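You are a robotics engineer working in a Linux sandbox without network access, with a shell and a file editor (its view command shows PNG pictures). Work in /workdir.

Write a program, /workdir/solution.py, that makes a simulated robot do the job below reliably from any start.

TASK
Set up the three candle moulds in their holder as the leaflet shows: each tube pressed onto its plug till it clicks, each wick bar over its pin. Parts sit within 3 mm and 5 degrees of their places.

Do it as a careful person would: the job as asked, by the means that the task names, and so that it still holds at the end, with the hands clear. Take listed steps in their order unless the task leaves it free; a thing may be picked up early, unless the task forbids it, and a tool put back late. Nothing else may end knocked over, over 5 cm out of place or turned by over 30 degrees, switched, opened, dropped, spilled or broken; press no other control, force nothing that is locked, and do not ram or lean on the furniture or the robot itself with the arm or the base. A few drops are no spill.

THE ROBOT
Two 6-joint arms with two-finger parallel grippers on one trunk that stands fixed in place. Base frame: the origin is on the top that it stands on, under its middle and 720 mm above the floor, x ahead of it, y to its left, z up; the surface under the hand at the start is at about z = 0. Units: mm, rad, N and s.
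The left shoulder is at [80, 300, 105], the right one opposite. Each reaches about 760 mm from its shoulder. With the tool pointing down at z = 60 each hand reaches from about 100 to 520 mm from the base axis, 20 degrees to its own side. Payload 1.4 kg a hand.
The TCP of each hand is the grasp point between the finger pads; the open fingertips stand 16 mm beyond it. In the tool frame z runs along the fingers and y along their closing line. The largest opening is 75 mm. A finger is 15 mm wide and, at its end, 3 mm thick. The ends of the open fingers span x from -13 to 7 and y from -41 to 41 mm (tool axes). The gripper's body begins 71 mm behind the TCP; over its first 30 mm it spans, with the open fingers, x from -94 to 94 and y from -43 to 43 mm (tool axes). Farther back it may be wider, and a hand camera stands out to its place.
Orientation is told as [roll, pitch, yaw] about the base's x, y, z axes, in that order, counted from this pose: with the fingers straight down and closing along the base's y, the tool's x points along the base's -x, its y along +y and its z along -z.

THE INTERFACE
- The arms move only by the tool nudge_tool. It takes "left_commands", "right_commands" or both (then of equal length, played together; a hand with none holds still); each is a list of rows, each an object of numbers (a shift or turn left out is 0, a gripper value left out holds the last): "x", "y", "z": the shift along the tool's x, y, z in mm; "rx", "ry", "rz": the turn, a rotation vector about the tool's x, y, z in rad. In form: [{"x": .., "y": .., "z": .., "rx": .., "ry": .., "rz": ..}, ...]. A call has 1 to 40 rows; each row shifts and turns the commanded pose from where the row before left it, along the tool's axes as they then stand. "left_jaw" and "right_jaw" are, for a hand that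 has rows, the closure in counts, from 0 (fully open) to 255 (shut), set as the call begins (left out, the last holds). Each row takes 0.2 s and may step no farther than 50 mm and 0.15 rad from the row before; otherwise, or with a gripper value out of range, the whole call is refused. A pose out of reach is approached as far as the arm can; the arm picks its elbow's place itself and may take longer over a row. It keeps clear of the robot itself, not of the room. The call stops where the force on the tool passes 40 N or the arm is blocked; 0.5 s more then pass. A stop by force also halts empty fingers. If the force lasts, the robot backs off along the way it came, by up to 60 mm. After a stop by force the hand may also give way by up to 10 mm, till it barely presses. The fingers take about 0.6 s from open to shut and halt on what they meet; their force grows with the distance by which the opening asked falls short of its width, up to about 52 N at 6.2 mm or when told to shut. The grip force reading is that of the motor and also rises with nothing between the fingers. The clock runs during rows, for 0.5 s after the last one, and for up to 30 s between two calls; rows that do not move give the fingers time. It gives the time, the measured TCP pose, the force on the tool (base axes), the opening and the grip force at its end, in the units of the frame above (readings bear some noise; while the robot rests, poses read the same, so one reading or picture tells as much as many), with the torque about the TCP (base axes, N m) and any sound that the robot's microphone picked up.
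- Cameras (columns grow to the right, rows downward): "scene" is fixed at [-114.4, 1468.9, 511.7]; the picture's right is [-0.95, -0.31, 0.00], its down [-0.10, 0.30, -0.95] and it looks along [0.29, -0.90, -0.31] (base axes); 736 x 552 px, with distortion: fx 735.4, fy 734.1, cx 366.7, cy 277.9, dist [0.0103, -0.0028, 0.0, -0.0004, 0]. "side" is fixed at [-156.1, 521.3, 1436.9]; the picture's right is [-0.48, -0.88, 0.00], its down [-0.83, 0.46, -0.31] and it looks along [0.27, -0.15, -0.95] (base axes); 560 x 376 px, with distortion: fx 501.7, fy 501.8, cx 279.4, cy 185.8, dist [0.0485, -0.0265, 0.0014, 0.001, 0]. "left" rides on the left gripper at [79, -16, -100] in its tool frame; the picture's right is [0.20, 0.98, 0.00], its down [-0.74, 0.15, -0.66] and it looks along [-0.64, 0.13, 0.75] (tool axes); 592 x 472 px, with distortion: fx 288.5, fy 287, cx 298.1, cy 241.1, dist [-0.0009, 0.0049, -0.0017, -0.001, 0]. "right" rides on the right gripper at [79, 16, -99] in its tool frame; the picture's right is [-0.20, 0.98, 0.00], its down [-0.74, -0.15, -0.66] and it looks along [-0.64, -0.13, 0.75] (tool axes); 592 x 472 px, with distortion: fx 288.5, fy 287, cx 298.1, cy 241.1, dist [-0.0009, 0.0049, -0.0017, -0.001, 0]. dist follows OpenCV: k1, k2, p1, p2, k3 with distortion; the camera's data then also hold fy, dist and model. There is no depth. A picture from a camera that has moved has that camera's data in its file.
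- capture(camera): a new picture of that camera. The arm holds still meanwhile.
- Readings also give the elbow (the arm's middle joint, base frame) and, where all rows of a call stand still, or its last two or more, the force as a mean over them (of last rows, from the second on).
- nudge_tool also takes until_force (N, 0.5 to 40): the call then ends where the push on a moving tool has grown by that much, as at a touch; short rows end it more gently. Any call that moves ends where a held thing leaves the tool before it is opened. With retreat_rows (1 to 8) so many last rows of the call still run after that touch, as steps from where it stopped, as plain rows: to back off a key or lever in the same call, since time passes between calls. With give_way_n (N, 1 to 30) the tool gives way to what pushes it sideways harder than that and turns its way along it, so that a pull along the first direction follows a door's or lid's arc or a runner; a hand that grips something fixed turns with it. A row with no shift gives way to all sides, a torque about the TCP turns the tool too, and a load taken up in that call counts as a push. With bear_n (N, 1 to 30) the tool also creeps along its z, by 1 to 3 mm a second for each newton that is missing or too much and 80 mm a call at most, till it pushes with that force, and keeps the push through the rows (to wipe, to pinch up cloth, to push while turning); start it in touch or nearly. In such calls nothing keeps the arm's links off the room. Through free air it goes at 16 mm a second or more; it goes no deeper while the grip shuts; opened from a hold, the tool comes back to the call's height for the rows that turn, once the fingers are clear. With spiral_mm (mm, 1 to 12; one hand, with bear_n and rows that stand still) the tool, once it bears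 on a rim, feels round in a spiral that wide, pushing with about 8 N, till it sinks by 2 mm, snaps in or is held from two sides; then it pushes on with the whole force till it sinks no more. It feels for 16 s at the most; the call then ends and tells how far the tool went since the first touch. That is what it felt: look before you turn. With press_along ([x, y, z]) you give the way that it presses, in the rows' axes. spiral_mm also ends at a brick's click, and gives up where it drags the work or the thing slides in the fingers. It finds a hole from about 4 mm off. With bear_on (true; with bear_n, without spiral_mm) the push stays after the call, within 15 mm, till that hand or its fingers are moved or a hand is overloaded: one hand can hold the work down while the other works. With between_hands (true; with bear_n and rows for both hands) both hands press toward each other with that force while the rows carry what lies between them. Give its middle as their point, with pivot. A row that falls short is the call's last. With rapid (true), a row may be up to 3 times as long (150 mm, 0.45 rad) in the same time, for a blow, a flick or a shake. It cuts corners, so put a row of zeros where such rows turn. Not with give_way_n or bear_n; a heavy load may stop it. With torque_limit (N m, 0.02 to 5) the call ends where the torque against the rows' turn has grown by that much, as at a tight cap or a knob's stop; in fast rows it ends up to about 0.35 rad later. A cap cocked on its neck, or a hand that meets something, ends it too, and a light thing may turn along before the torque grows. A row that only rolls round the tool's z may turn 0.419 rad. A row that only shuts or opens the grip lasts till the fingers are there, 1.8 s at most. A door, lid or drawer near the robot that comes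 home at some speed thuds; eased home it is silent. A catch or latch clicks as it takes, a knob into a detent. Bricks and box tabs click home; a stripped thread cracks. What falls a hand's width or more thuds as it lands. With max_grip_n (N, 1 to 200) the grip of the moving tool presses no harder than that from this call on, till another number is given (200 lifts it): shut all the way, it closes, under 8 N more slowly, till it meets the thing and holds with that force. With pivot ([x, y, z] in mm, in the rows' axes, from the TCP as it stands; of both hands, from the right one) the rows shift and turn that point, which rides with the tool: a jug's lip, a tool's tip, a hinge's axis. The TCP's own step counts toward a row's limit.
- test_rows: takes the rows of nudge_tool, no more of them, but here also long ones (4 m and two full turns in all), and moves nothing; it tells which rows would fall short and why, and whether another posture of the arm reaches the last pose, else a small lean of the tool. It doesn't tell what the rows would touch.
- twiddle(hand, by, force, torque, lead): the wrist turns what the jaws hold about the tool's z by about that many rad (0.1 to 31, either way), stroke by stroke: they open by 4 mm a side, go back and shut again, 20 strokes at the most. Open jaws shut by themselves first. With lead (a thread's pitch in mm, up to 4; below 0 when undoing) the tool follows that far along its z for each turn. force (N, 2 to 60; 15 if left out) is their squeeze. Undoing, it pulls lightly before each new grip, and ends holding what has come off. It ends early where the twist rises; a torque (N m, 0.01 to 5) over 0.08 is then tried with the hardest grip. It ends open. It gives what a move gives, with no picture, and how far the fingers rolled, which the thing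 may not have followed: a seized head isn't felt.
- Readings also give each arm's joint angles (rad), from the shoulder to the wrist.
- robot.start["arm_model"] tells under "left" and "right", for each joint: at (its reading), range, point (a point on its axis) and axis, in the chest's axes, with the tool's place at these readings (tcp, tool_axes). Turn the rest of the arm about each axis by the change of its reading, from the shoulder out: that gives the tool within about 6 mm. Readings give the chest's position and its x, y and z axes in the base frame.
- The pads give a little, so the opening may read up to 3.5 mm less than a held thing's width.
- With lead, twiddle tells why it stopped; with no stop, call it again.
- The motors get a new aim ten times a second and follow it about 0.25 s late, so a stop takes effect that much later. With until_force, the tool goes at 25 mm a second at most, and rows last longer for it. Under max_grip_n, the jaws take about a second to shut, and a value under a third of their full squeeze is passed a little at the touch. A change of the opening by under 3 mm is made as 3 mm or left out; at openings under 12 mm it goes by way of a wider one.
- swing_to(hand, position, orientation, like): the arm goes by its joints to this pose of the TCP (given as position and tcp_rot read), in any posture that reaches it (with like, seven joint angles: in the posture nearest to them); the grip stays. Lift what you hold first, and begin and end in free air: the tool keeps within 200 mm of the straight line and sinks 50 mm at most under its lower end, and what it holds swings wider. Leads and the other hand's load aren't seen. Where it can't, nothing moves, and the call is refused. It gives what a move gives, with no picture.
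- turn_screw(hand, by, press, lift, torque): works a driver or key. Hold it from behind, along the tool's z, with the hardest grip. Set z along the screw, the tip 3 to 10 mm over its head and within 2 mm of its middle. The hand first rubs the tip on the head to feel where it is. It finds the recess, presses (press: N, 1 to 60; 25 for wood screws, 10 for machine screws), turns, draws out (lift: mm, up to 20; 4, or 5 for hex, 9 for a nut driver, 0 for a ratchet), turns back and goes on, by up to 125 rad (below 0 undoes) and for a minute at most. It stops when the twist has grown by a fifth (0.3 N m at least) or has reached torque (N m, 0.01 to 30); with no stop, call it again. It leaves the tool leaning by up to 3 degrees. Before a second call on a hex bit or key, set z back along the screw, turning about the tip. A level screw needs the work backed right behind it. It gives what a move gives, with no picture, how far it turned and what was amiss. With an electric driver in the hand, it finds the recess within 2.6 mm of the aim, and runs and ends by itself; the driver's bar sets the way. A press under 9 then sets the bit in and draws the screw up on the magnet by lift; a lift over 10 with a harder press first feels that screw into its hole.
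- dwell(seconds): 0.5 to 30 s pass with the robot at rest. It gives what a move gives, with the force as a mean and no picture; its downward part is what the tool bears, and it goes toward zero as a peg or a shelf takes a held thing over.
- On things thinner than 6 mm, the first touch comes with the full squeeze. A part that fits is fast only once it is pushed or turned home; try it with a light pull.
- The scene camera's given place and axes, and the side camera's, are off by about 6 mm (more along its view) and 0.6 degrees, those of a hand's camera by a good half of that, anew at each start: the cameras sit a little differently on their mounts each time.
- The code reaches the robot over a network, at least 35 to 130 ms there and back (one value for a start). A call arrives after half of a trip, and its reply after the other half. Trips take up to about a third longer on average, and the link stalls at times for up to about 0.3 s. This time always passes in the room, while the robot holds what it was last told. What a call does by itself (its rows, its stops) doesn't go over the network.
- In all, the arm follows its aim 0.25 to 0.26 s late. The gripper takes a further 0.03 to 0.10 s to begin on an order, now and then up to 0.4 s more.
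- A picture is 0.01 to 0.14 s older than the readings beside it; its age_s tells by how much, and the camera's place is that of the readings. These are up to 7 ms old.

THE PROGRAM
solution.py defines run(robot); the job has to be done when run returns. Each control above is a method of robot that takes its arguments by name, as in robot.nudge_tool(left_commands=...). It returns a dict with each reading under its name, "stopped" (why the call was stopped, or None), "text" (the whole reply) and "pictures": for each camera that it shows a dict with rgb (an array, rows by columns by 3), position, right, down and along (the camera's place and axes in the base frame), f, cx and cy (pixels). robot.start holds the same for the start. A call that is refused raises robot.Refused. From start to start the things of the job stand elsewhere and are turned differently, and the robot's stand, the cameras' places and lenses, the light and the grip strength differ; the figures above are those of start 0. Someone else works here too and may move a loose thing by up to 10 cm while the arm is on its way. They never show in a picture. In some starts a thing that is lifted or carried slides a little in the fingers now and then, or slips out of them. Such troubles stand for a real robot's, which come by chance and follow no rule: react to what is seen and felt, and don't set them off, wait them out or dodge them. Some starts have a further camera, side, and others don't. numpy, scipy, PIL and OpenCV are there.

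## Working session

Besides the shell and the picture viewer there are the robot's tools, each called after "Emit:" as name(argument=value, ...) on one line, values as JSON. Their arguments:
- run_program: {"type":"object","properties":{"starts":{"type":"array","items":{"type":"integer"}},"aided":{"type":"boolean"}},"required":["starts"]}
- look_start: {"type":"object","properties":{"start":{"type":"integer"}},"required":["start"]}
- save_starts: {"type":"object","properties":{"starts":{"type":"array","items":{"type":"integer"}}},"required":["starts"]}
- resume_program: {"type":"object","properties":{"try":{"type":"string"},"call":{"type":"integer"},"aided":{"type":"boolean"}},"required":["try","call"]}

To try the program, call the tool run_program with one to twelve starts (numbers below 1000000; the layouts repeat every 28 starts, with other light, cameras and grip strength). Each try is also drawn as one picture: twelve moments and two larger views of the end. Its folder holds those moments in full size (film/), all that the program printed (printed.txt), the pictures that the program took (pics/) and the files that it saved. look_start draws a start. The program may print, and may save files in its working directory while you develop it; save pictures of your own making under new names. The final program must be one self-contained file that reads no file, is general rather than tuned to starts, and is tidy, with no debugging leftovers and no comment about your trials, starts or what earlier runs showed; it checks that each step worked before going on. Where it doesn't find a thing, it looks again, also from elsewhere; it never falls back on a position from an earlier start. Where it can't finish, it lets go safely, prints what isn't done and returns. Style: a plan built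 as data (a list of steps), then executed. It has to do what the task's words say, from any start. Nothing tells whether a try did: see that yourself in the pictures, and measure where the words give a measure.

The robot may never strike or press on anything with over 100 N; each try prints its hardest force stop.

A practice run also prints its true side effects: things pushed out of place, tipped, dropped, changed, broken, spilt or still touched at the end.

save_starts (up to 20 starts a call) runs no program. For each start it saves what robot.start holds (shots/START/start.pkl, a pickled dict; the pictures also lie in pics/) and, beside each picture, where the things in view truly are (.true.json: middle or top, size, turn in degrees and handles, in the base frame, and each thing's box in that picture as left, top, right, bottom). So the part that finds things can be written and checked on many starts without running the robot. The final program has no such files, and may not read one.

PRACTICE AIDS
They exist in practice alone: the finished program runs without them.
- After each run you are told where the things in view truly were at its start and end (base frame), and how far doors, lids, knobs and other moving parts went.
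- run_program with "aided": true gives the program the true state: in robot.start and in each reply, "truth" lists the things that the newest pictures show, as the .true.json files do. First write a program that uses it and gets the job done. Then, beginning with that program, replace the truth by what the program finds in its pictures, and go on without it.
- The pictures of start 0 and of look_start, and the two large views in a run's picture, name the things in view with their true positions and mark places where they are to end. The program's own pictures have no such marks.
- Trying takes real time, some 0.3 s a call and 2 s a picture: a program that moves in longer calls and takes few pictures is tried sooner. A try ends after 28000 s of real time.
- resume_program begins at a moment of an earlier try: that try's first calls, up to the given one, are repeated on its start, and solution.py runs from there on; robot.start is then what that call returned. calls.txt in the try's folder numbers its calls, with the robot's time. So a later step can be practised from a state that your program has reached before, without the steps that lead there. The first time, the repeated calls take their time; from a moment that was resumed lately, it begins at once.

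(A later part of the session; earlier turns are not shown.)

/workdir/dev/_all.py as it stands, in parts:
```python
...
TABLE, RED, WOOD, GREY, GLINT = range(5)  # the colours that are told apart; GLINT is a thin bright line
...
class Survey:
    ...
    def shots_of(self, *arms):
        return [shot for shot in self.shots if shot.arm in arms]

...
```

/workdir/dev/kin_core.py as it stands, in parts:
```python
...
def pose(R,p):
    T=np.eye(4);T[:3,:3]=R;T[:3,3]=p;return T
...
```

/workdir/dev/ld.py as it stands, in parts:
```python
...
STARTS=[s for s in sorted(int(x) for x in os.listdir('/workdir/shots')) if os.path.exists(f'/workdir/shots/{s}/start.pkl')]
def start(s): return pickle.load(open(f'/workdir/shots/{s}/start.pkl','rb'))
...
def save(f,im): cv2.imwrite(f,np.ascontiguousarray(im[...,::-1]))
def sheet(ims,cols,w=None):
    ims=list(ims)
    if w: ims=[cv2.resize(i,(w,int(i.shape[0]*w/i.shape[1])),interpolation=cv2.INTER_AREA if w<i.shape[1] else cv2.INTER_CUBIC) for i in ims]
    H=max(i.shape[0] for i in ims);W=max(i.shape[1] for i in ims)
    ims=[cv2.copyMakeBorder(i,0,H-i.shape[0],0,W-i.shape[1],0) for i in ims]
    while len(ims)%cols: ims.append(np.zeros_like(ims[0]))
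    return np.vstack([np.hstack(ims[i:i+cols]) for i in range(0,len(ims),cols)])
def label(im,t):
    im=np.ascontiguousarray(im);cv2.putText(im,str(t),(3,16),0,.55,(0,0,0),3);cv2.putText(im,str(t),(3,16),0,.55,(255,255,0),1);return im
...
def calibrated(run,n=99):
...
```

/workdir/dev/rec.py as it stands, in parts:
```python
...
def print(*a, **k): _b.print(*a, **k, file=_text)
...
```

Emit:
run_program(starts=[87])

```text
start 87: the program ran to its end; ended at 980 s after 441 calls; force stops 0; side effects: none; picture: runs/032_start87/film.png
truly, at the start (base frame, mm): slim mould plug middle [472.0, 138.0, 84.0], turned -25.0 degrees; short wick bar middle [489.0, 64.0, 9.0], turned -98.0 degrees; middle mould plug middle [691.0, -77.0, 69.0], turned -43.0 degrees; middle wick bar middle [368.0, 115.0, 9.0], turned -97.0 degrees; stout mould plug middle [481.0, -141.0, 54.0], turned 153.0 degrees; long wick bar middle [214.0, -141.0, 9.0], turned 132.0 degrees; slim mould tube middle [118.0, -138.0, 18.0], turned 118.0 degrees; middle mould tube middle [344.0, -156.0, 23.0], turned -57.0 degrees; stout mould tube middle [263.0, 180.0, 27.0], turned -104.0 degrees; leaflet middle [584.0, -352.0, 133.0], turned -175.0 degrees
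truly, at the end (base frame, mm): slim mould plug middle [481.0, -30.0, 98.0], turned -84.0 degrees; short wick bar middle [480.0, -31.0, 160.0], turned 1.0 degrees; middle mould plug middle [394.0, -29.0, 83.0], turned 86.0 degrees; middle wick bar middle [395.0, -29.0, 130.0], turned -180.0 degrees; stout mould plug middle [305.0, -31.0, 68.0], turned 153.0 degrees; long wick bar middle [305.0, -30.0, 100.0], turned 0.0 degrees; slim mould tube middle [481.0, -30.0, 92.0], turned -166.0 degrees; middle mould tube middle [394.0, -29.0, 77.0], turned 30.0 degrees; stout mould tube middle [305.0, -31.0, 62.0], turned -33.0 degrees; leaflet middle [584.0, -352.0, 133.0], turned -175.0 degrees
The three moulds are set up.
cpu 220
```

```bash
cd /workdir; cat runs/032_start87/printed.txt | head -40; cat runs/031_start87/pics/035_left.json; head -50 runs/031_start87/calls.txt | cut -c1-200; cat dev/x3.py dev/rec.py
```

```text
The three moulds are set up.
cpu 220
{"position": [275.9, -104.8, 381.3], "right": [-0.8856, 0.266, -0.3806], "down": [0.1279, 0.9279, 0.3504], "along": [0.4463, 0.2617, -0.8558], "f": 288.5, "cx": 298.1, "cy": 241.1, "fy": 287.0, "dist": [-0.0009, 0.0049, -0.0017, -0.001, 0], "model": "radial", "age_s": 0.015}1 0.1 s capture
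2 2.2 s nudge_tool
3 4.3 s nudge_tool
4 4.4 s capture
5 6.4 s nudge_tool
6 8.6 s nudge_tool
7 8.7 s capture
8 8.8 s capture
9 12.5 s nudge_tool
10 12.5 s capture
11 15.0 s nudge_tool
12 15.1 s capture
13 17.5 s nudge_tool
14 17.6 s capture
15 18.8 s nudge_tool
16 23.7 s nudge_tool
17 23.8 s capture
18 26.2 s nudge_tool
19 26.3 s capture
20 28.8 s nudge_tool
21 28.9 s capture
22 30.5 s nudge_tool
23 49.6 s nudge_tool
24 52.4 s nudge_tool
25 60.7 s nudge_tool
26 60.8 s capture
27 70.7 s nudge_tool
28 70.8 s capture
29 74.0 s nudge_tool
30 74.0 s capture
31 78.0 s nudge_tool
32 78.0 s capture
33 85.7 s nudge_tool
34 85.8 s capture
35 91.4 s nudge_tool
36 91.5 s capture
37 101.0 s nudge_tool
38 104.8 s nudge_tool
39 104.9 s capture
40 109.4 s nudge_tool
41 109.5 s capture
42 113.0 s nudge_tool
43 113.1 s capture
44 116.4 s nudge_tool
45 116.5 s capture
46 130.1 s nudge_tool
47 131.9 s nudge_tool
48 132.0 s capture
49 141.1 s nudge_tool
50 142.1 s nudge_tool
body=run
run=recorded(body)
# ---- development only: records every call
import pickle as _pickle, traceback as _tb, time as _time, builtins as _b, io as _io
np.set_printoptions(precision=2, suppress=True, linewidth=180)
_text = _io.StringIO()
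def print(*a, **k): _b.print(*a, **k, file=_text)
class Recorder:
    def __init__(s, robot): s.robot, s.start, s.Refused, s.log, s.truth = robot, robot.start, robot.Refused, [('start', {}, robot.start)], robot.start.get('truth')
    def __getattr__(s, name):
        def call(**kw):
            r = getattr(s.robot, name)(**kw); s.log.append((name, kw, r))
            if r.get('truth'): s.truth = r['truth']
            if r.get('stopped'): print('   [call %d stopped: %s]' % (len(s.log) - 1, r['stopped'][:100]))
            return r
        return call
def recorded(body):
    def run(robot):
        rec = Recorder(robot); t = _time.process_time()
        try: body(rec)
        except Exception: _b.print(_tb.format_exc()[-900:])
        open('dbg.txt', 'w').write(_text.getvalue())
        for line in _text.getvalue().splitlines():
            if 'Trouble' in line: _b.print(line.split()[0], line.split('": ')[-1][:90])
            elif line.startswith(('Not done', 'The three')): _b.print(line[:70])
        _b.print('cpu', round(_time.process_time() - t))
        for e in rec.log:
            for p in e[2].get('pictures', {}).values(): p['rgb'] = cv2.imencode('.png', p['rgb'])[1]
        _pickle.dump(rec.log, open('log.pkl', 'wb'))
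    return run
```

```bash
cd /workdir; cat src/f_scene.py src/g_survey.py
```

```text
# ---------------------------------------------------------------- what is where, and the ways between

def stride(a, b):
    """About how far the hand moves from one posture to another."""
    return length((b - a) * LEVERS)


def leg(a, b, step=12.):
    return np.linspace(a, b, int(stride(a, b) / step) + 2)


class RoadMap:
    """Two trees of free ways in joint space.  They grow from the two ends of a route until they meet."""

    def __init__(self, ends, is_free):
        self.is_free = is_free
        self.trees = [[end[None]] for end in ends]  # a tree lists the stops from its root to each node

    def free_shares(self, starts, goals):
        """The share of each straight way that can be gone."""
        legs = [leg(a, b) for a, b in zip(*np.broadcast_arrays(starts, goals))]
        frees = np.split(self.is_free(np.vstack(legs)), np.cumsum([len(each) for each in legs[:-1]], dtype=int))
        return np.array([np.argmin(np.r_[free[1:], False]) / (len(free) - 1) for free in frees])

    def extend(self, tree, goals):
        """Goes toward each goal from the tree's nearest node.  Gives the stops on these ways, and which arrive."""
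        nodes = np.array([stops[-1] for stops in tree])
        nearest = np.argmin(stride(goals[:, None], nodes), 1)
        shares = self.free_shares(nodes[nearest], goals)
        tips = nodes[nearest] + np.where(shares < 1, .8 * shares, 1)[:, None] * (goals - nodes[nearest])
        ways = [np.vstack([tree[k], tip]) for k, tip in zip(nearest, tips)]
        tree += [way for way in ways if stride(*way[-2:]) > 5]
        return ways, shares == 1

    def grow(self, first, goals):
        """One tree grows toward these postures and the other toward it.  Gives the shortest route, if they meet."""
        ways = self.extend(self.trees[first], goals)[0]
        routes = [np.vstack([way, back[-2::-1]])[::-1 if first else 1] for way, back, meets
                  in zip(ways, *self.extend(self.trees[1 - first], np.array([way[-1] for way in ways]))) if meets]
        return min(routes, key=lambda stops: stride(stops[:-1], stops[1:]).sum(), default=None)

    def shortened(self, stops):
        """Cuts the corners of a route, and gives it in reverse."""
        rest, kept = np.vstack([stops[:1]] + [leg(a, b, 80.)[1:] for a, b in zip(stops, stops[1:])]), []
        while len(rest) > 1:
            kept.append(rest[-1])
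            rest = rest[:1 + np.argmax(np.r_[self.free_shares(rest[-1], rest[:-1])[:-1], 1] == 1)]
        return np.vstack([kept, rest])


class Scene:
    """The things as last seen.  Until all parts are found, the room that the tallest could fill is avoided."""

    def __init__(self, robot):
        self.robot, self.random = robot, np.random.default_rng(1)
        self.arms = [Arm(robot, name) for name in SIDES]
        self.holder, self.leaflet, self.table, self.walls = Holder(), Leaflet(), None, []
        self.lenses = {}
        self.plugs = [Plug(mould, self.holder) for mould in MOULDS]
        self.tubes = [Tube(plug) for plug in self.plugs]
        self.bars = [Bar(plug, tube) for plug, tube in zip(self.plugs, self.tubes)]
        self.parts = self.plugs + self.tubes + self.bars

    def things(self, skip=()):
        return [thing for thing in [self.holder, self.leaflet] + self.parts
                if thing.pose is not None and thing not in skip and all(thing is not arm.held for arm in self.arms)]

    def solids(self, skip=()):
        return [solid for thing in self.things(skip) for solid in thing.solids_at()]

    def missing(self):
        return [part for part in self.parts if part.pose is None]

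    def seat(self, part):
        return self.holder.pose @ part.seat

    @contextlib.contextmanager
    def supposing(self, poses):
        """For a while, these things have these poses."""
        actual = {thing: thing.pose for thing in poses}
        try:
            for thing in poses:
                thing.pose = poses[thing]
            yield
        finally:
            for thing in poses:
                thing.pose = actual[thing]

    def foreseeing(self, part):
        """For a while, the scene is as it will be when this part's turn comes."""
        return self.supposing({each: self.seat(each) for each in self.parts[:self.parts.index(part)]})

    def other(self, arm):
        return self.arms[self.arms[0] is arm]

    def clearance(self, arm, joints, opening, load=None, skip=()):
        """For each posture, the room that the arm and its load (spheres in the tool's frame) have to spare.

        Things in skip do not count, and the other arm is taken to be at home.
        """
        frames, other, room = arm.frames(joints), self.other(arm), arm.body_room(joints, opening)
        bounds = [(solid, 0) for solid in self.walls] + [(solid, 40) for solid in other.solids(other.home)]
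        bounds += [(solid, 7) for bar in self.bars if bar.is_seated and bar not in skip for solid in bar.solids_at()]
        groups = list(zip(arm_spheres(arm.side, opening), (6, 6, 6, 6, 0)))
        if load is not None:
            groups.append(((5, load), 0))
            narrow(room, inverse(frames[1]) @ frames[5], load, [(LINK_BOXES[0][1], 14)])
        for (link, spheres), allowance in groups:
            solids = self.solids(skip) + MAST + (FEET + [FLOOR]) * (link > 1)
            narrow(room, frames[link], spheres, [(solid, allowance) for solid in solids] + bounds)
        return room

    def headroom(self, arm, joints):
        """For each posture, how far the arm stays above the height that missing parts may reach."""
        heights = [np.ptp(np.vstack([solid.corners() for solid in part.solids])[:, Z]) for part in self.missing()]
        if not heights:
            return np.full(len(joints), 1e3)
        frames = arm.frames(joints)
        return np.min([(apply(frames[link], spheres[:, :3])[..., Z] - spheres[:, 3]).min(1)
                       for link, spheres in arm_spheres(arm.side, WIDEST)[1:]], 0) - max(heights) - 8

    def postures(self, arm, count):
        """Random postures with the hand pointing downward or outward."""
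        low, high = np.array([[-80, -45, 30, -10, 50, -112], [95, 55, 140, 70, 130, 112]]) * DEG
        joints = self.random.uniform(low, high, (count, 6))
        joints[:, 3] = np.pi - joints[:, 1] - joints[:, 2] - joints[:, 3]
        return joints[arm.slack(joints) > 3 * DEG]

    def waypoints(self, arm, ends, count=40):
        """Postures to head for: recent stops, perches, and others above, near and between the ends, or anywhere."""
        noise = self.random.normal(size=(count, 6)) * self.random.uniform(30, 220, (count, 1)) / LEVERS
        along = np.clip(self.random.uniform(-.4, 1.4, (count, 1)), 0, 1)
        lifted = arm.joints_for((shift(z=[[30], [60], [100], [150]]) @ arm.frames(ends)[5]).reshape(-1, 4, 4))
        usual = self.random.permutation(np.vstack([*arm.trail[-12:], arm.perch(np.arange(-60, 171, 28) * DEG)]))
        near = along * ends[0] + (1 - along) * ends[1] + noise
        joints = np.vstack([lifted, usual[:8], near, self.postures(arm, count // 4)])
        return joints[arm.slack(joints) > 2 * DEG]

    def route(self, arm, goal, load):
        """Legs in joint space from the arm's posture to the goal, with as wide a margin as is readily found."""
        ends = np.array([arm.joints, goal])

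        def rooms(joints):
            return np.array([self.clearance(arm, joints, arm.opening, load), self.headroom(arm, joints)])

        def is_free(joints):
            """Where an end has little room, the way has to gain room as it leaves that end."""
            gain = np.multiply.outer([margin / 150, margin / 45], stride(joints[:, None], ends))
            return np.all(rooms(joints) > np.minimum((at_ends[:, None] + gain).min(2), margin), 0)

        at_ends = rooms(ends) - 1.5
        for margin, rounds in ((18, 12), (12, 20), (7, 40), (3, 40)):
            roads = RoadMap(ends, is_free)
            for k in range(rounds):
                stops = roads.grow(k % 2, self.waypoints(arm, ends) if k else ends[1:])
                if stops is not None:
                    stops = roads.shortened(roads.shortened(stops)) if k else ends
                    return [leg(a, b) for a, b in zip(stops, stops[1:])]
        raise NoWay(f'there is no free way for the {arm.name} arm')

    def travel(self, arm, goal):
        """Only one arm is away from home at a time."""
        self.send_home(self.other(arm))
        legs = self.route(arm, goal, None if arm.held is None else arm.held.spheres(arm.held.grip))
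        arm.is_home, arm.trail = False, arm.trail + [each[0] for each in legs]
        arm.follow(legs, 32. if arm.held is None else 16.)

    def send_home(self, arm):
        if not arm.is_home:
            self.travel(arm, arm.home)
            arm.is_home = True

    def shoot(self, camera):
        """Takes a picture with a fixed camera, or with an arm's."""
        arm = camera if isinstance(camera, Arm) else None
        name = arm.name if arm else camera
        picture = self.robot.capture(camera=name)['pictures'][name]
        shot = Shot(picture, arm.camera(arm.read) if arm else camera_pose(picture))
        limbs = [solid for each in self.arms for solid in each.solids(each.joints)[:2 if each is arm else None]]
        shot.unobstructed = shot.without([solid.corners() for solid in MAST + FEET + limbs], 5)
        shot.free = shot.unobstructed
        if arm:
            shot.arm, shot.read, shot.opening = arm, arm.read, arm.opening
            shot.place()
            self.lenses[arm] = shot
        return shot

    def unhidden(self, shot, skip=()):
        """The pixels of a shot that show neither the robot nor a known thing."""
        return shot.without([apply(thing.pose, thing.hull()) for thing in self.things(skip)], 2)

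    def view(self, arm, joints, points, near=420.):
        """For each posture, how well the hand's camera would see each of these points (0 to 1)."""
        lens = copy.copy(self.lenses[arm])
        lens.unobstructed, lens.opening = np.pad(np.ones(np.subtract(lens.free.shape, 24), np.uint8), 12), WIDEST
        lens.place()
        cameras = arm.frames(joints)[5] @ arm.mount
        offsets = points - cameras[:, None, :3, 3]
        seen = sample(lens.free, lens.project(apply(lens.pose @ inverse(cameras), points)))
        return seen * ramp(length(offsets), near + 340, near) * ramp(-unit(offsets)[..., Z], .35, .65)

    def in_sight(self, arm, joints, point, skip):
        """For each posture, whether nothing stands between the hand's camera and the point."""
        eyes = (arm.frames(joints)[5] @ arm.mount)[:, None, :3, 3]
        lines = point + np.linspace(.1, 1, 16)[:, None] * (eyes - point)
        return np.min([solid.distance(lines) for solid in self.solids(skip) + MAST + FEET], (0, 2)) > 6


# ---------------------------------------------------------------- calibrating the arms

Sighting = namedtuple('Sighting', 'in_camera whitening strength')
LOOSE = np.array([25, 25, 20, .08, .08, .08])


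class Calibration:
    """The fingers show how each hand's camera is mounted, and the holder shows how each arm is bent."""

    def __init__(self, scene):
        self.scene, self.mounts, self.sightings = scene, {}, {}

    def count(self, arm):
        return sum(shot.arm is arm for shot in self.sightings)

    def fit_mount(self, arm, shots):
        """Fits the outline of the fingers to the arm's pictures."""
        tools = [shot.tool for shot in shots]
        outlines = [apply(tool, finger_outline(shot.opening)) for shot, tool in zip(shots, tools)]
        brightness = [np.log(cv2.GaussianBlur(shot.rgb, (0, 0), 1).mean(2, dtype=np.float32) + 12) for shot in shots]

        def mount(motion):
            for shot, tool in zip(shots, tools):
                shot.pose = tool @ camera_mount(arm.side) @ twist(motion)

        def contrast(offset):
            mount(np.r_[offset, 0, 0, 0])
            total = 0
            for shot, outline, image in zip(shots, outlines, brightness):
                pixels = shot.project(outline)
                across = 2 * unit(pixels[:, 1] - pixels[:, 0]) @ [[0, 1], [-1, 0]]
                total += np.minimum(np.abs(np.diff(sample(image, pixels[:, 0] + [across, -across]), axis=0)), .5).sum()
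            return total

        def residual(motion):
            mount(motion)
            return np.concatenate([np.sum((shot.project(outline[found, 0]) - pixels) * normal, 1)
                                   for shot, outline, (found, pixels, normal) in zip(shots, outlines, edges)]) / .6

        sideways = np.arange(-9, 9.1, 1.5)
        motion = np.r_[max(itertools.product(sideways, sideways, range(-18, 19, 4)), key=contrast), 0, 0, 0]
        for reach in (5, 3, 2):
            mount(motion)
            edges = [shot.find_edges(outline, reach) for shot, outline in zip(shots, outlines)]
            motion, information = least_squares(residual, motion, MOUNT_SPREAD, reach / 2.5)
        self.mounts[arm] = motion, np.linalg.cholesky(information / len(shots) + 1e-6 * np.eye(6)).T
        arm.calibrate(np.r_[arm.errors[:12], motion, arm.errors[18:]])
        for shot in shots:
            shot.place()

    def sight_holder(self, shot):
        """Fits the holder in a hand's picture and calibrates anew.  The clearest picture tells which end is which."""
        scene, holder = self.scene, self.scene.holder
        shot.place()
        if shot.shows(apply(holder.pose, holder.edges(None)[:, 0])).mean() < .5:
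            return
        pose, starts = holder.pose, [holder.pose]
        for spread in (1, .4, .2) if self.count(shot.arm) < 4 else (.3,):
            wobble = scene.random.normal(size=(30, 6)) * [0, 0, 14, .05, .05, .05] * spread
            overlap, pose = shot.overlap(holder, np.r_[[pose], pose @ twist(wobble)], shot.free, 90 * spread)
            starts.append(pose)
        ways = np.eye(4), shift(holder.low[X] + holder.high[X]) @ turn(Z, np.pi)
        fit, way = max(((shot.fit(holder, start @ way, LOOSE, scene.solids([holder]), reaches=(8, 5, 3, 2, 2)), way)
                        for start in starts for way in ways), key=lambda each: each[0].count)
        if overlap < .6 or fit.support < .65 or fit.count < 130:
            return
        if way is ways[1]:
            if any(sighting.strength > fit.count for sighting in self.sightings.values()):
                return
            holder.pose, self.sightings = holder.pose @ way, {}
        origins, axes = joint_axes(shot.arm.side, shot.arm.frames(shot.read))
        play = np.c_[np.cross(axes, fit.pose[:3, 3] - origins), axes].T * PLAY
        covariance = inverse(fit.information + np.diag(LOOSE ** -2.)) + play @ play.T + np.diag([.04] * 3 + [1e-7] * 3)
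        whitening = inverse(np.linalg.cholesky(covariance))
        self.sightings[shot] = Sighting(inverse(shot.pose) @ fit.pose, whitening, fit.count)
        self.solve()

    def misses(self, arm):
        """For each of an arm's sightings, how far it is from the holder's pose, in standard deviations."""
        shots = [shot for shot in self.sightings if shot.arm is arm]
        if not shots:
            return {}
        pose = self.scene.holder.pose
        seen = arm.camera(np.array([shot.read for shot in shots])) @ [self.sightings[shot].in_camera for shot in shots]
        offsets = np.c_[seen[:, :3, 3] - pose[:3, 3], untwist(seen @ inverse(pose))[:, 3:]]
        return {shot: self.sightings[shot].whitening @ offset for shot, offset in zip(shots, offsets)}

    def solve(self):
        """Solves for both arms' errors and the holder's place, so that all sightings agree."""
        arms, holder = self.scene.arms, self.scene.holder
        before = holder.pose

        def residual(x):
            holder.pose, rows = shift(x[0], x[1]) @ before @ turn(Z, x[2]), []
            for arm, errors in zip(arms, x[3:].reshape(2, -1)):
                arm.calibrate(errors)
                motion, whitening = self.mounts[arm]
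                rows += [whitening @ (errors[12:18] - motion), *self.misses(arm).values()]
            return np.concatenate(rows)

        x = np.r_[0, 0, 0, arms[0].errors, arms[1].errors]
        for softness in (30, 2.5):
            x = least_squares(residual, x, np.r_[60, 60, .2, ERROR_SPREAD, ERROR_SPREAD], softness, 2)[0]
        residual(x)

    def review(self, arm):
        """Fits anew the sightings that disagree with the rest, and drops those that still do."""
        for again in (True, False):
            for shot, miss in self.misses(arm).items():
                if length(miss) > 7:
                    del self.sightings[shot]
                    self.solve()
                    if again:
                        self.sight_holder(shot)
```

```bash
cd /workdir; head -40 runs/032_start87/dbg.txt | cut -c1-200; ls runs/032_start87/pics | grep png | head -40 | tr '\n' ' '; cat > dev/o1.py <<'E'
from ld import *
run=sys.argv[1];n=int(sys.argv[2])
scene,sv=calibrated(run,n)
print(scene.holder.pose[:3,3],[ (s.call,s.arm.name if s.arm else '-') for s in sv.shots])
ims=[]
for s in sv.shots_of(*scene.arms)[1:]:
    if s.arm.name!=sys.argv[3]: continue
    c=np.dstack([s.colours[WOOD],s.colours[TABLE],s.colours[GREY]]).copy();c[...,0]=np.maximum(c[...,0],s.colours[RED]//2)
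    ims+=[label(s.rgb.copy(),s.call),c]
save('/workdir/pics/a.png',sheet(ims[:12],4,480))
E
cd dev; OMP_NUM_THREADS=1 python3 o1.py 032_start87 26 left
```

```text
   missing ['long bar', 'middle bar', 'short bar']
   missing ['long bar', 'middle bar']
    inspect stout plug [('stout plug', 0.87), ('middle plug', 0.66), ('slim plug', 0.5)] [-0.67  2.1 ]
61 move stout plug right w 3.0 hold [ 0.  0. 52.] 20 from [ 482.04 -142.46    0.  ] to [306.52 -31.88  14.  ] True (12, 12)
    see stout plug 0.86 14.9 [ 0.77 -2.14 -0.46 -0.34  0.17 -0.  ]
    see stout plug 0.84 15.9 [-0.37  0.56 -0.24  0.07  0.07 -0.  ]
    opening 2.3 grip 56.0
    held stout plug 0.8 11.6 [ 0.53 -0.08 -1.19 -0.15 -1.13  0.05]
    held stout plug 0.76 10.5 [-0.84 -0.03  0.39  0.02  1.32 -0.01]
    held stout plug 0.78 11.3 [ 0.22 -0.   -0.1  -0.06 -0.15  0.02]
    see holder 0.98 22.9 [-0.87  1.1   0.44 -0.15 -0.07  0.12]
    hover [-0.65 -0.31 13.07]
79    tap [0 0] [-0.08  0.37  0.52] entry 8.0 [ 0.1 -0.1  2.5]
    down [-0.28  0.46  0.49] [ 0.  -0.9  2.2]
    down rocked [0.48 1.02 0.74] [ 0.8 -0.4  0.6]
    see holder 0.94 24.3 [-0.75  1.    0.57 -0.18  0.05  0.09]
    see stout plug 0.85 12.0 [-0.25  0.81  0.66  0.18  1.44 -0.  ]
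  check stout plug [-0.25  0.81  0.66  0.18  1.44  0.  ]
    inspect middle plug [('middle plug', 0.88), ('slim plug', 0.64)] [-1.45  0.53]
87 move middle plug right w 3.0 hold [  0.   0. 102.] 70 from [692.22 -80.41   0.  ] to [160.  60.   0.] False (26, 13)
    see middle plug 0.8 8.4 [-0.32  0.36 -1.54 -0.03 -0.08 -0.  ]
    see middle plug 0.77 6.9 [ 1.35  1.49  0.38 -0.01  0.03 -0.  ]
    opening 2.1 grip 56.4
    held middle plug 0.74 5.2 [-0.03 -0.24 -0.28 -0.01 -0.04  0.02]
    held middle plug 0.7 4.1 [ 0.82  0.08 -2.38 -0.05 -0.07  0.13]
    inspect middle plug [('middle plug', 0.85), ('slim plug', 0.61)] [ 0.48 -2.71]
108 move middle plug left w 3.0 hold [ 0.  0. 82.] 20 from [162.25  62.99   0.  ] to [396.52 -32.11  14.  ] True (13, 13)
    see middle plug 0.8 13.3 [ 0.62 -0.21  2.35 -0.19  0.07  0.  ]
    see middle plug 0.75 12.1 [-0.01  0.11 -0.11  0.29  0.48 -0.  ]
    opening 2.3 grip 56.2
    held middle plug 0.74 10.2 [-0.83  0.08 -0.33  0.03  0.73 -0.01]
    held middle plug 0.8 12.4 [ 1.39 -0.06 -0.75 -0.04 -1.22  0.01]
    held middle plug 0.79 12.1 [ 0.92 -0.03 -0.01 -0.02 -0.75  0.01]
    see holder 0.97 30.4 [-1.04 -0.1  -1.4   0.36  0.06 -0.1 ]
    hover [-1.04  0.03 11.84]
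126    tap [0 0] [0.39 0.85 3.41] entry 8.0 [ 3.9 -3.5  2.6]
    down [-0.19 -0.02  2.91] [ 3.1 -2.5  2.4]
    down rocked [0.33 0.76 1.3 ] [-0.5  0.  -0.4]
    see holder 0.96 29.5 [ 0.43  1.66 -0.69  0.29  0.12  0.02]
    see middle plug 0.83 12.4 [-0.33  0.49  0.88  0.5  -0.7  -0.  ]
000_left.png 000_right.png 000_scene.png 000_side.png 001_left.png 004_right.png 008_scene.png 009_side.png 011_left.png 014_left.png 016_left.png 020_right.png 022_right.png 025_right.png 032_left.png 035_left.png 037_left.png 040_left.png 043_left.png 046_left.png 050_right.png 053_right.png 055_right.png 059_left.png 063_right.png 066_right.png 070_right.png 073_right.png 076_right.png 079_right.png 082_right.png 084_right.png 092_right.png 094_right.png 096_right.png 104_right.png 108_right.png 111_right.png 114_right.png 119_right.png [396.44 -31.79   0.  ] [(1, 'left'), (4, 'right'), (7, '-'), (8, '-'), (10, 'left'), (12, 'left'), (14, 'left'), (17, 'right'), (19, 'right'), (21, 'right'), (26, 'left'), (28, 'left'), (30, 'left'), (32, 'left'), (34, 'left'), (36, 'left'), (39, 'right'), (41, 'right'), (43, 'right'), (46, 'left'), (49, 'right'), (51, 'right'), (54, 'right'), (56, 'right'), (58, 'right'), (60, 'right')]
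```

View /workdir/pics/a.png

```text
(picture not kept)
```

```bash
cd /workdir; cat > dev/o2.py <<'E'
from ld import *
out=[]
for d in sorted(glob.glob('/workdir/runs/0[23]*')):
    row=[]
    for cam in ('left','right'):
        fs=sorted(glob.glob(f'{d}/pics/*_{cam}.png'))[1:9]
        g=[]
        for f in fs:
            im=cv2.imread(f)[::4,::4,::-1].astype(float)+8
            u=np.log(im[...,0]/im[...,1]);v=np.log(im[...,2]/im[...,1])
            m=(u<-.03)&(v<-.1)&(v>-.42)
            if m.sum()>500: g.append(np.median(im[m],0)-8)
        row.append(np.median(g,0) if g else np.zeros(3))
    out.append((d.split('/')[-1],row))
seen={}
for n,r in out: seen[n.split('start')[1]]=(n,r)
rows=sorted([(r[k][1],n,k,r[k]) for n,r in seen.values() for k in (0,1)],key=lambda x:-x[0])
print(len(rows))
for g,n,k,r in rows[:16]+rows[-8:]: print(n,k,r)
print(np.percentile([r[0] for r in rows],[5,25,50,75,95]))
E
cd dev; OMP_NUM_THREADS=1 python3 o2.py
```

```text
148
032_start87 0 [191.  231.  180.5]
030_start92 1 [126.5 146.  112. ]
031_start88 0 [111.  145.5 118. ]
026_start40 1 [114.5 142.  111.5]
023_start33 1 [118.  140.5 107. ]
030_start79 0 [118.  134.5 101. ]
031_start89 1 [118.  131.5  93.5]
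031_start91 1 [113.5 129.5  98. ]
027_start50 0 [109.  127.5  98. ]
027_start53 0 [109.5 127.5  93.5]
027_start54 0 [106.  126.   97.5]
028_start59 0 [104.  125.5  97. ]
029_start67 0 [104.  125.5  97. ]
030_start77 0 [107.  125.5  94. ]
030_start78 0 [107.  125.5  91.5]
023_start32 0 [109.5  124.75  91.5 ]
023_start29 0 [ 82. 100.  78.]
031_start86 1 [80.75 99.   78.  ]
023_start34 0 [84.  96.5 72.5]
031_start95 1 [79. 96. 74.]
028_start57 1 [81.  95.5 71. ]
029_start64 1 [74.5 85.5 63. ]
025_start0 0 [0. 0. 0.]
025_start0 1 [0. 0. 0.]
[100.   106.5  112.25 119.12 128.8 ]
```

```bash
cd /workdir; python3 - <<'E'
import cv2,numpy as np
def crop(f,x,y,r=40): 
    im=cv2.imread(f'runs/032_start87/pics/{f}_left.png');return im[y-r:y+r,x-r:x+r]
cs=[crop('035',505,50),crop('035',300,265),crop('035',290,200),crop('035',360,85),crop('037',327,50),crop('037',115,255),crop('032',55,45),crop('011',490,115)]
W=np.vstack([np.hstack([cv2.resize(c,None,fx=5,fy=5,interpolation=cv2.INTER_NEAREST) for c in cs[i:i+4]]) for i in (0,4)])
cv2.imwrite('pics/a.png',W)
np.set_printoptions(linewidth=200)
for c in (cs[0],cs[3],cs[5],cs[2]):
    for k in (2,1,0): print(c[40,10:70:3,k])
    print()
E
```

```text
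[117 255 250 255 255 255 255 254 255  64 117 255 254 255 254 255 157  86  90  91]
[125 243 232 253 254 255 255 255 254  47  85 254 255 255 255 255 150  95 105 107]
[ 81 181 154 162 160 162 165 167 175  14  35 175 187 203 208 205 107  67  77  79]

[254 254 255 255 255 255 253 255 255 255 255 255 254 254 255 255 255 248 219 202]
[254 254 255 253 255 255 252 255 254 255 255 255 255 254 255 255 254 238 220 209]
[255 254 255 254 255 255 254 255 254 255 255 255 254 253 255 252 234 205 177 164]

[205 210 209 205 201 193 184 175 255 255 255 255 183 168  90 115 142 187 204 212]
[246 251 249 246 239 229 217 195 255 255 255 255 137 140 109 140 171 218 236 244]
[193 197 195 191 186 178 168 144 224 245 231 195  73  90  80 109 132 169 184 192]

[255 255 253 255 254 255 255 255 255 255 255 255 254 254 254 253 255 255 254 255]
[255 255 253 255 255 255 254 244 250 255 254 255 253 255 254 252 254 255 255 254]
[184 193 200 197 189 198 198 182 186 195 202 204 193 196 197 197 200 206 200 196]
```

View /workdir/pics/a.png

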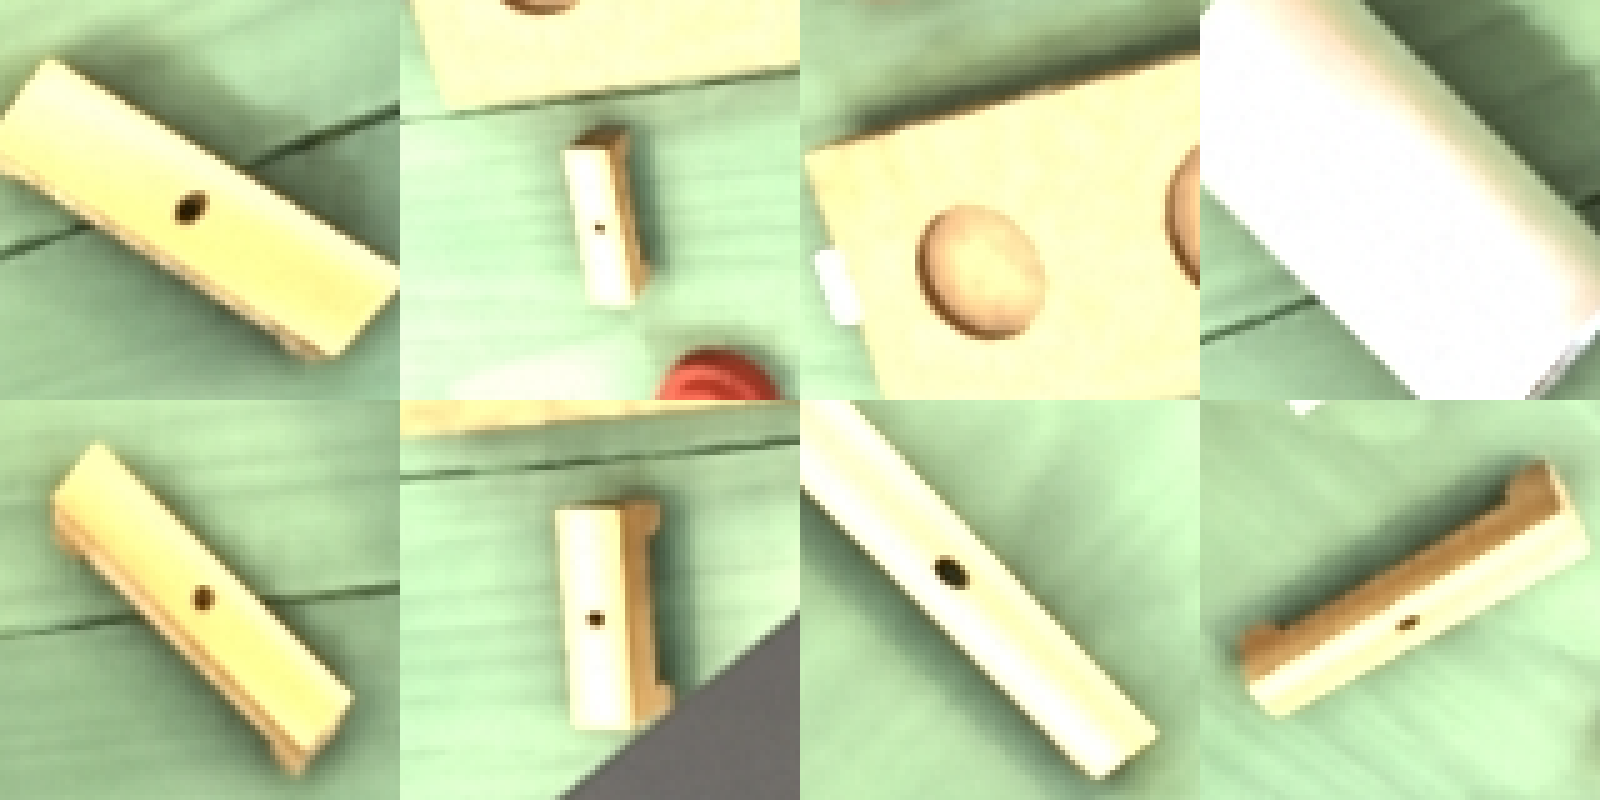

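Emit:
save_starts(starts=[1000,1001,1002,1003,1004,1005,1006,1007,1009,1010,1011,1012,1013,1014,1015,1017,1018,1019,1020,1021])

```text
shots/1000: start.pkl, pics/000_scene.true.json, pics/000_right.true.json, pics/000_left.true.json, pics/000_side.true.json
shots/1001: start.pkl, pics/000_scene.true.json, pics/000_right.true.json, pics/000_left.true.json, pics/000_side.true.json
shots/1002: start.pkl, pics/000_scene.true.json, pics/000_right.true.json, pics/000_left.true.json, pics/000_side.true.json
shots/1003: start.pkl, pics/000_scene.true.json, pics/000_right.true.json, pics/000_left.true.json, pics/000_side.true.json
shots/1004: start.pkl, pics/000_scene.true.json, pics/000_right.true.json, pics/000_left.true.json, pics/000_side.true.json
shots/1005: start.pkl, pics/000_scene.true.json, pics/000_right.true.json, pics/000_left.true.json, pics/000_side.true.json
shots/1006: start.pkl, pics/000_scene.true.json, pics/000_right.true.json, pics/000_left.true.json, pics/000_side.true.json
shots/1007: start.pkl, pics/000_scene.true.json, pics/000_right.true.json, pics/000_left.true.json, pics/000_side.true.json
shots/1009: start.pkl, pics/000_scene.true.json, pics/000_right.true.json, pics/000_left.true.json, pics/000_side.true.json
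shots/1010: start.pkl, pics/000_scene.true.json, pics/000_right.true.json, pics/000_left.true.json, pics/000_side.true.json
shots/1011: start.pkl, pics/000_scene.true.json, pics/000_right.true.json, pics/000_left.true.json, pics/000_side.true.json
shots/1012: start.pkl, pics/000_scene.true.json, pics/000_right.true.json, pics/000_left.true.json, pics/000_side.true.json
shots/1013: start.pkl, pics/000_scene.true.json, pics/000_right.true.json, pics/000_left.true.json, pics/000_side.true.json
shots/1014: start.pkl, pics/000_scene.true.json, pics/000_right.true.json, pics/000_left.true.json, pics/000_side.true.json
shots/1015: start.pkl, pics/000_scene.true.json, pics/000_right.true.json, pics/000_left.true.json, pics/000_side.true.json
shots/1017: start.pkl, pics/000_scene.true.json, pics/000_right.true.json, pics/000_left.true.json, pics/000_side.true.json
shots/1018: start.pkl, pics/000_scene.true.json, pics/000_right.true.json, pics/000_left.true.json, pics/000_side.true.json
shots/1019: start.pkl, pics/000_scene.true.json, pics/000_right.true.json, pics/000_left.true.json, pics/000_side.true.json
shots/1020: start.pkl, pics/000_scene.true.json, pics/000_right.true.json, pics/000_left.true.json, pics/000_side.true.json
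shots/1021: start.pkl, pics/000_scene.true.json, pics/000_right.true.json, pics/000_left.true.json, pics/000_side.true.json
```

```bash
cd /workdir; cat > dev/o3.py <<'E'
from ld import *
ims=[]
for s in [s for s in STARTS if s>=int(sys.argv[1])][:20]:
    p=start(s)['pictures']
    ims+=[label(cv2.resize(p[k]['rgb'],(200,160),interpolation=cv2.INTER_AREA),f'{s}{k[0]}') for k in ('left','right','scene')]
save('/workdir/pics/a.png',sheet(ims,9))
E
cd dev; OMP_NUM_THREADS=1 python3 o3.py 1000
```

```text
(no output)
```

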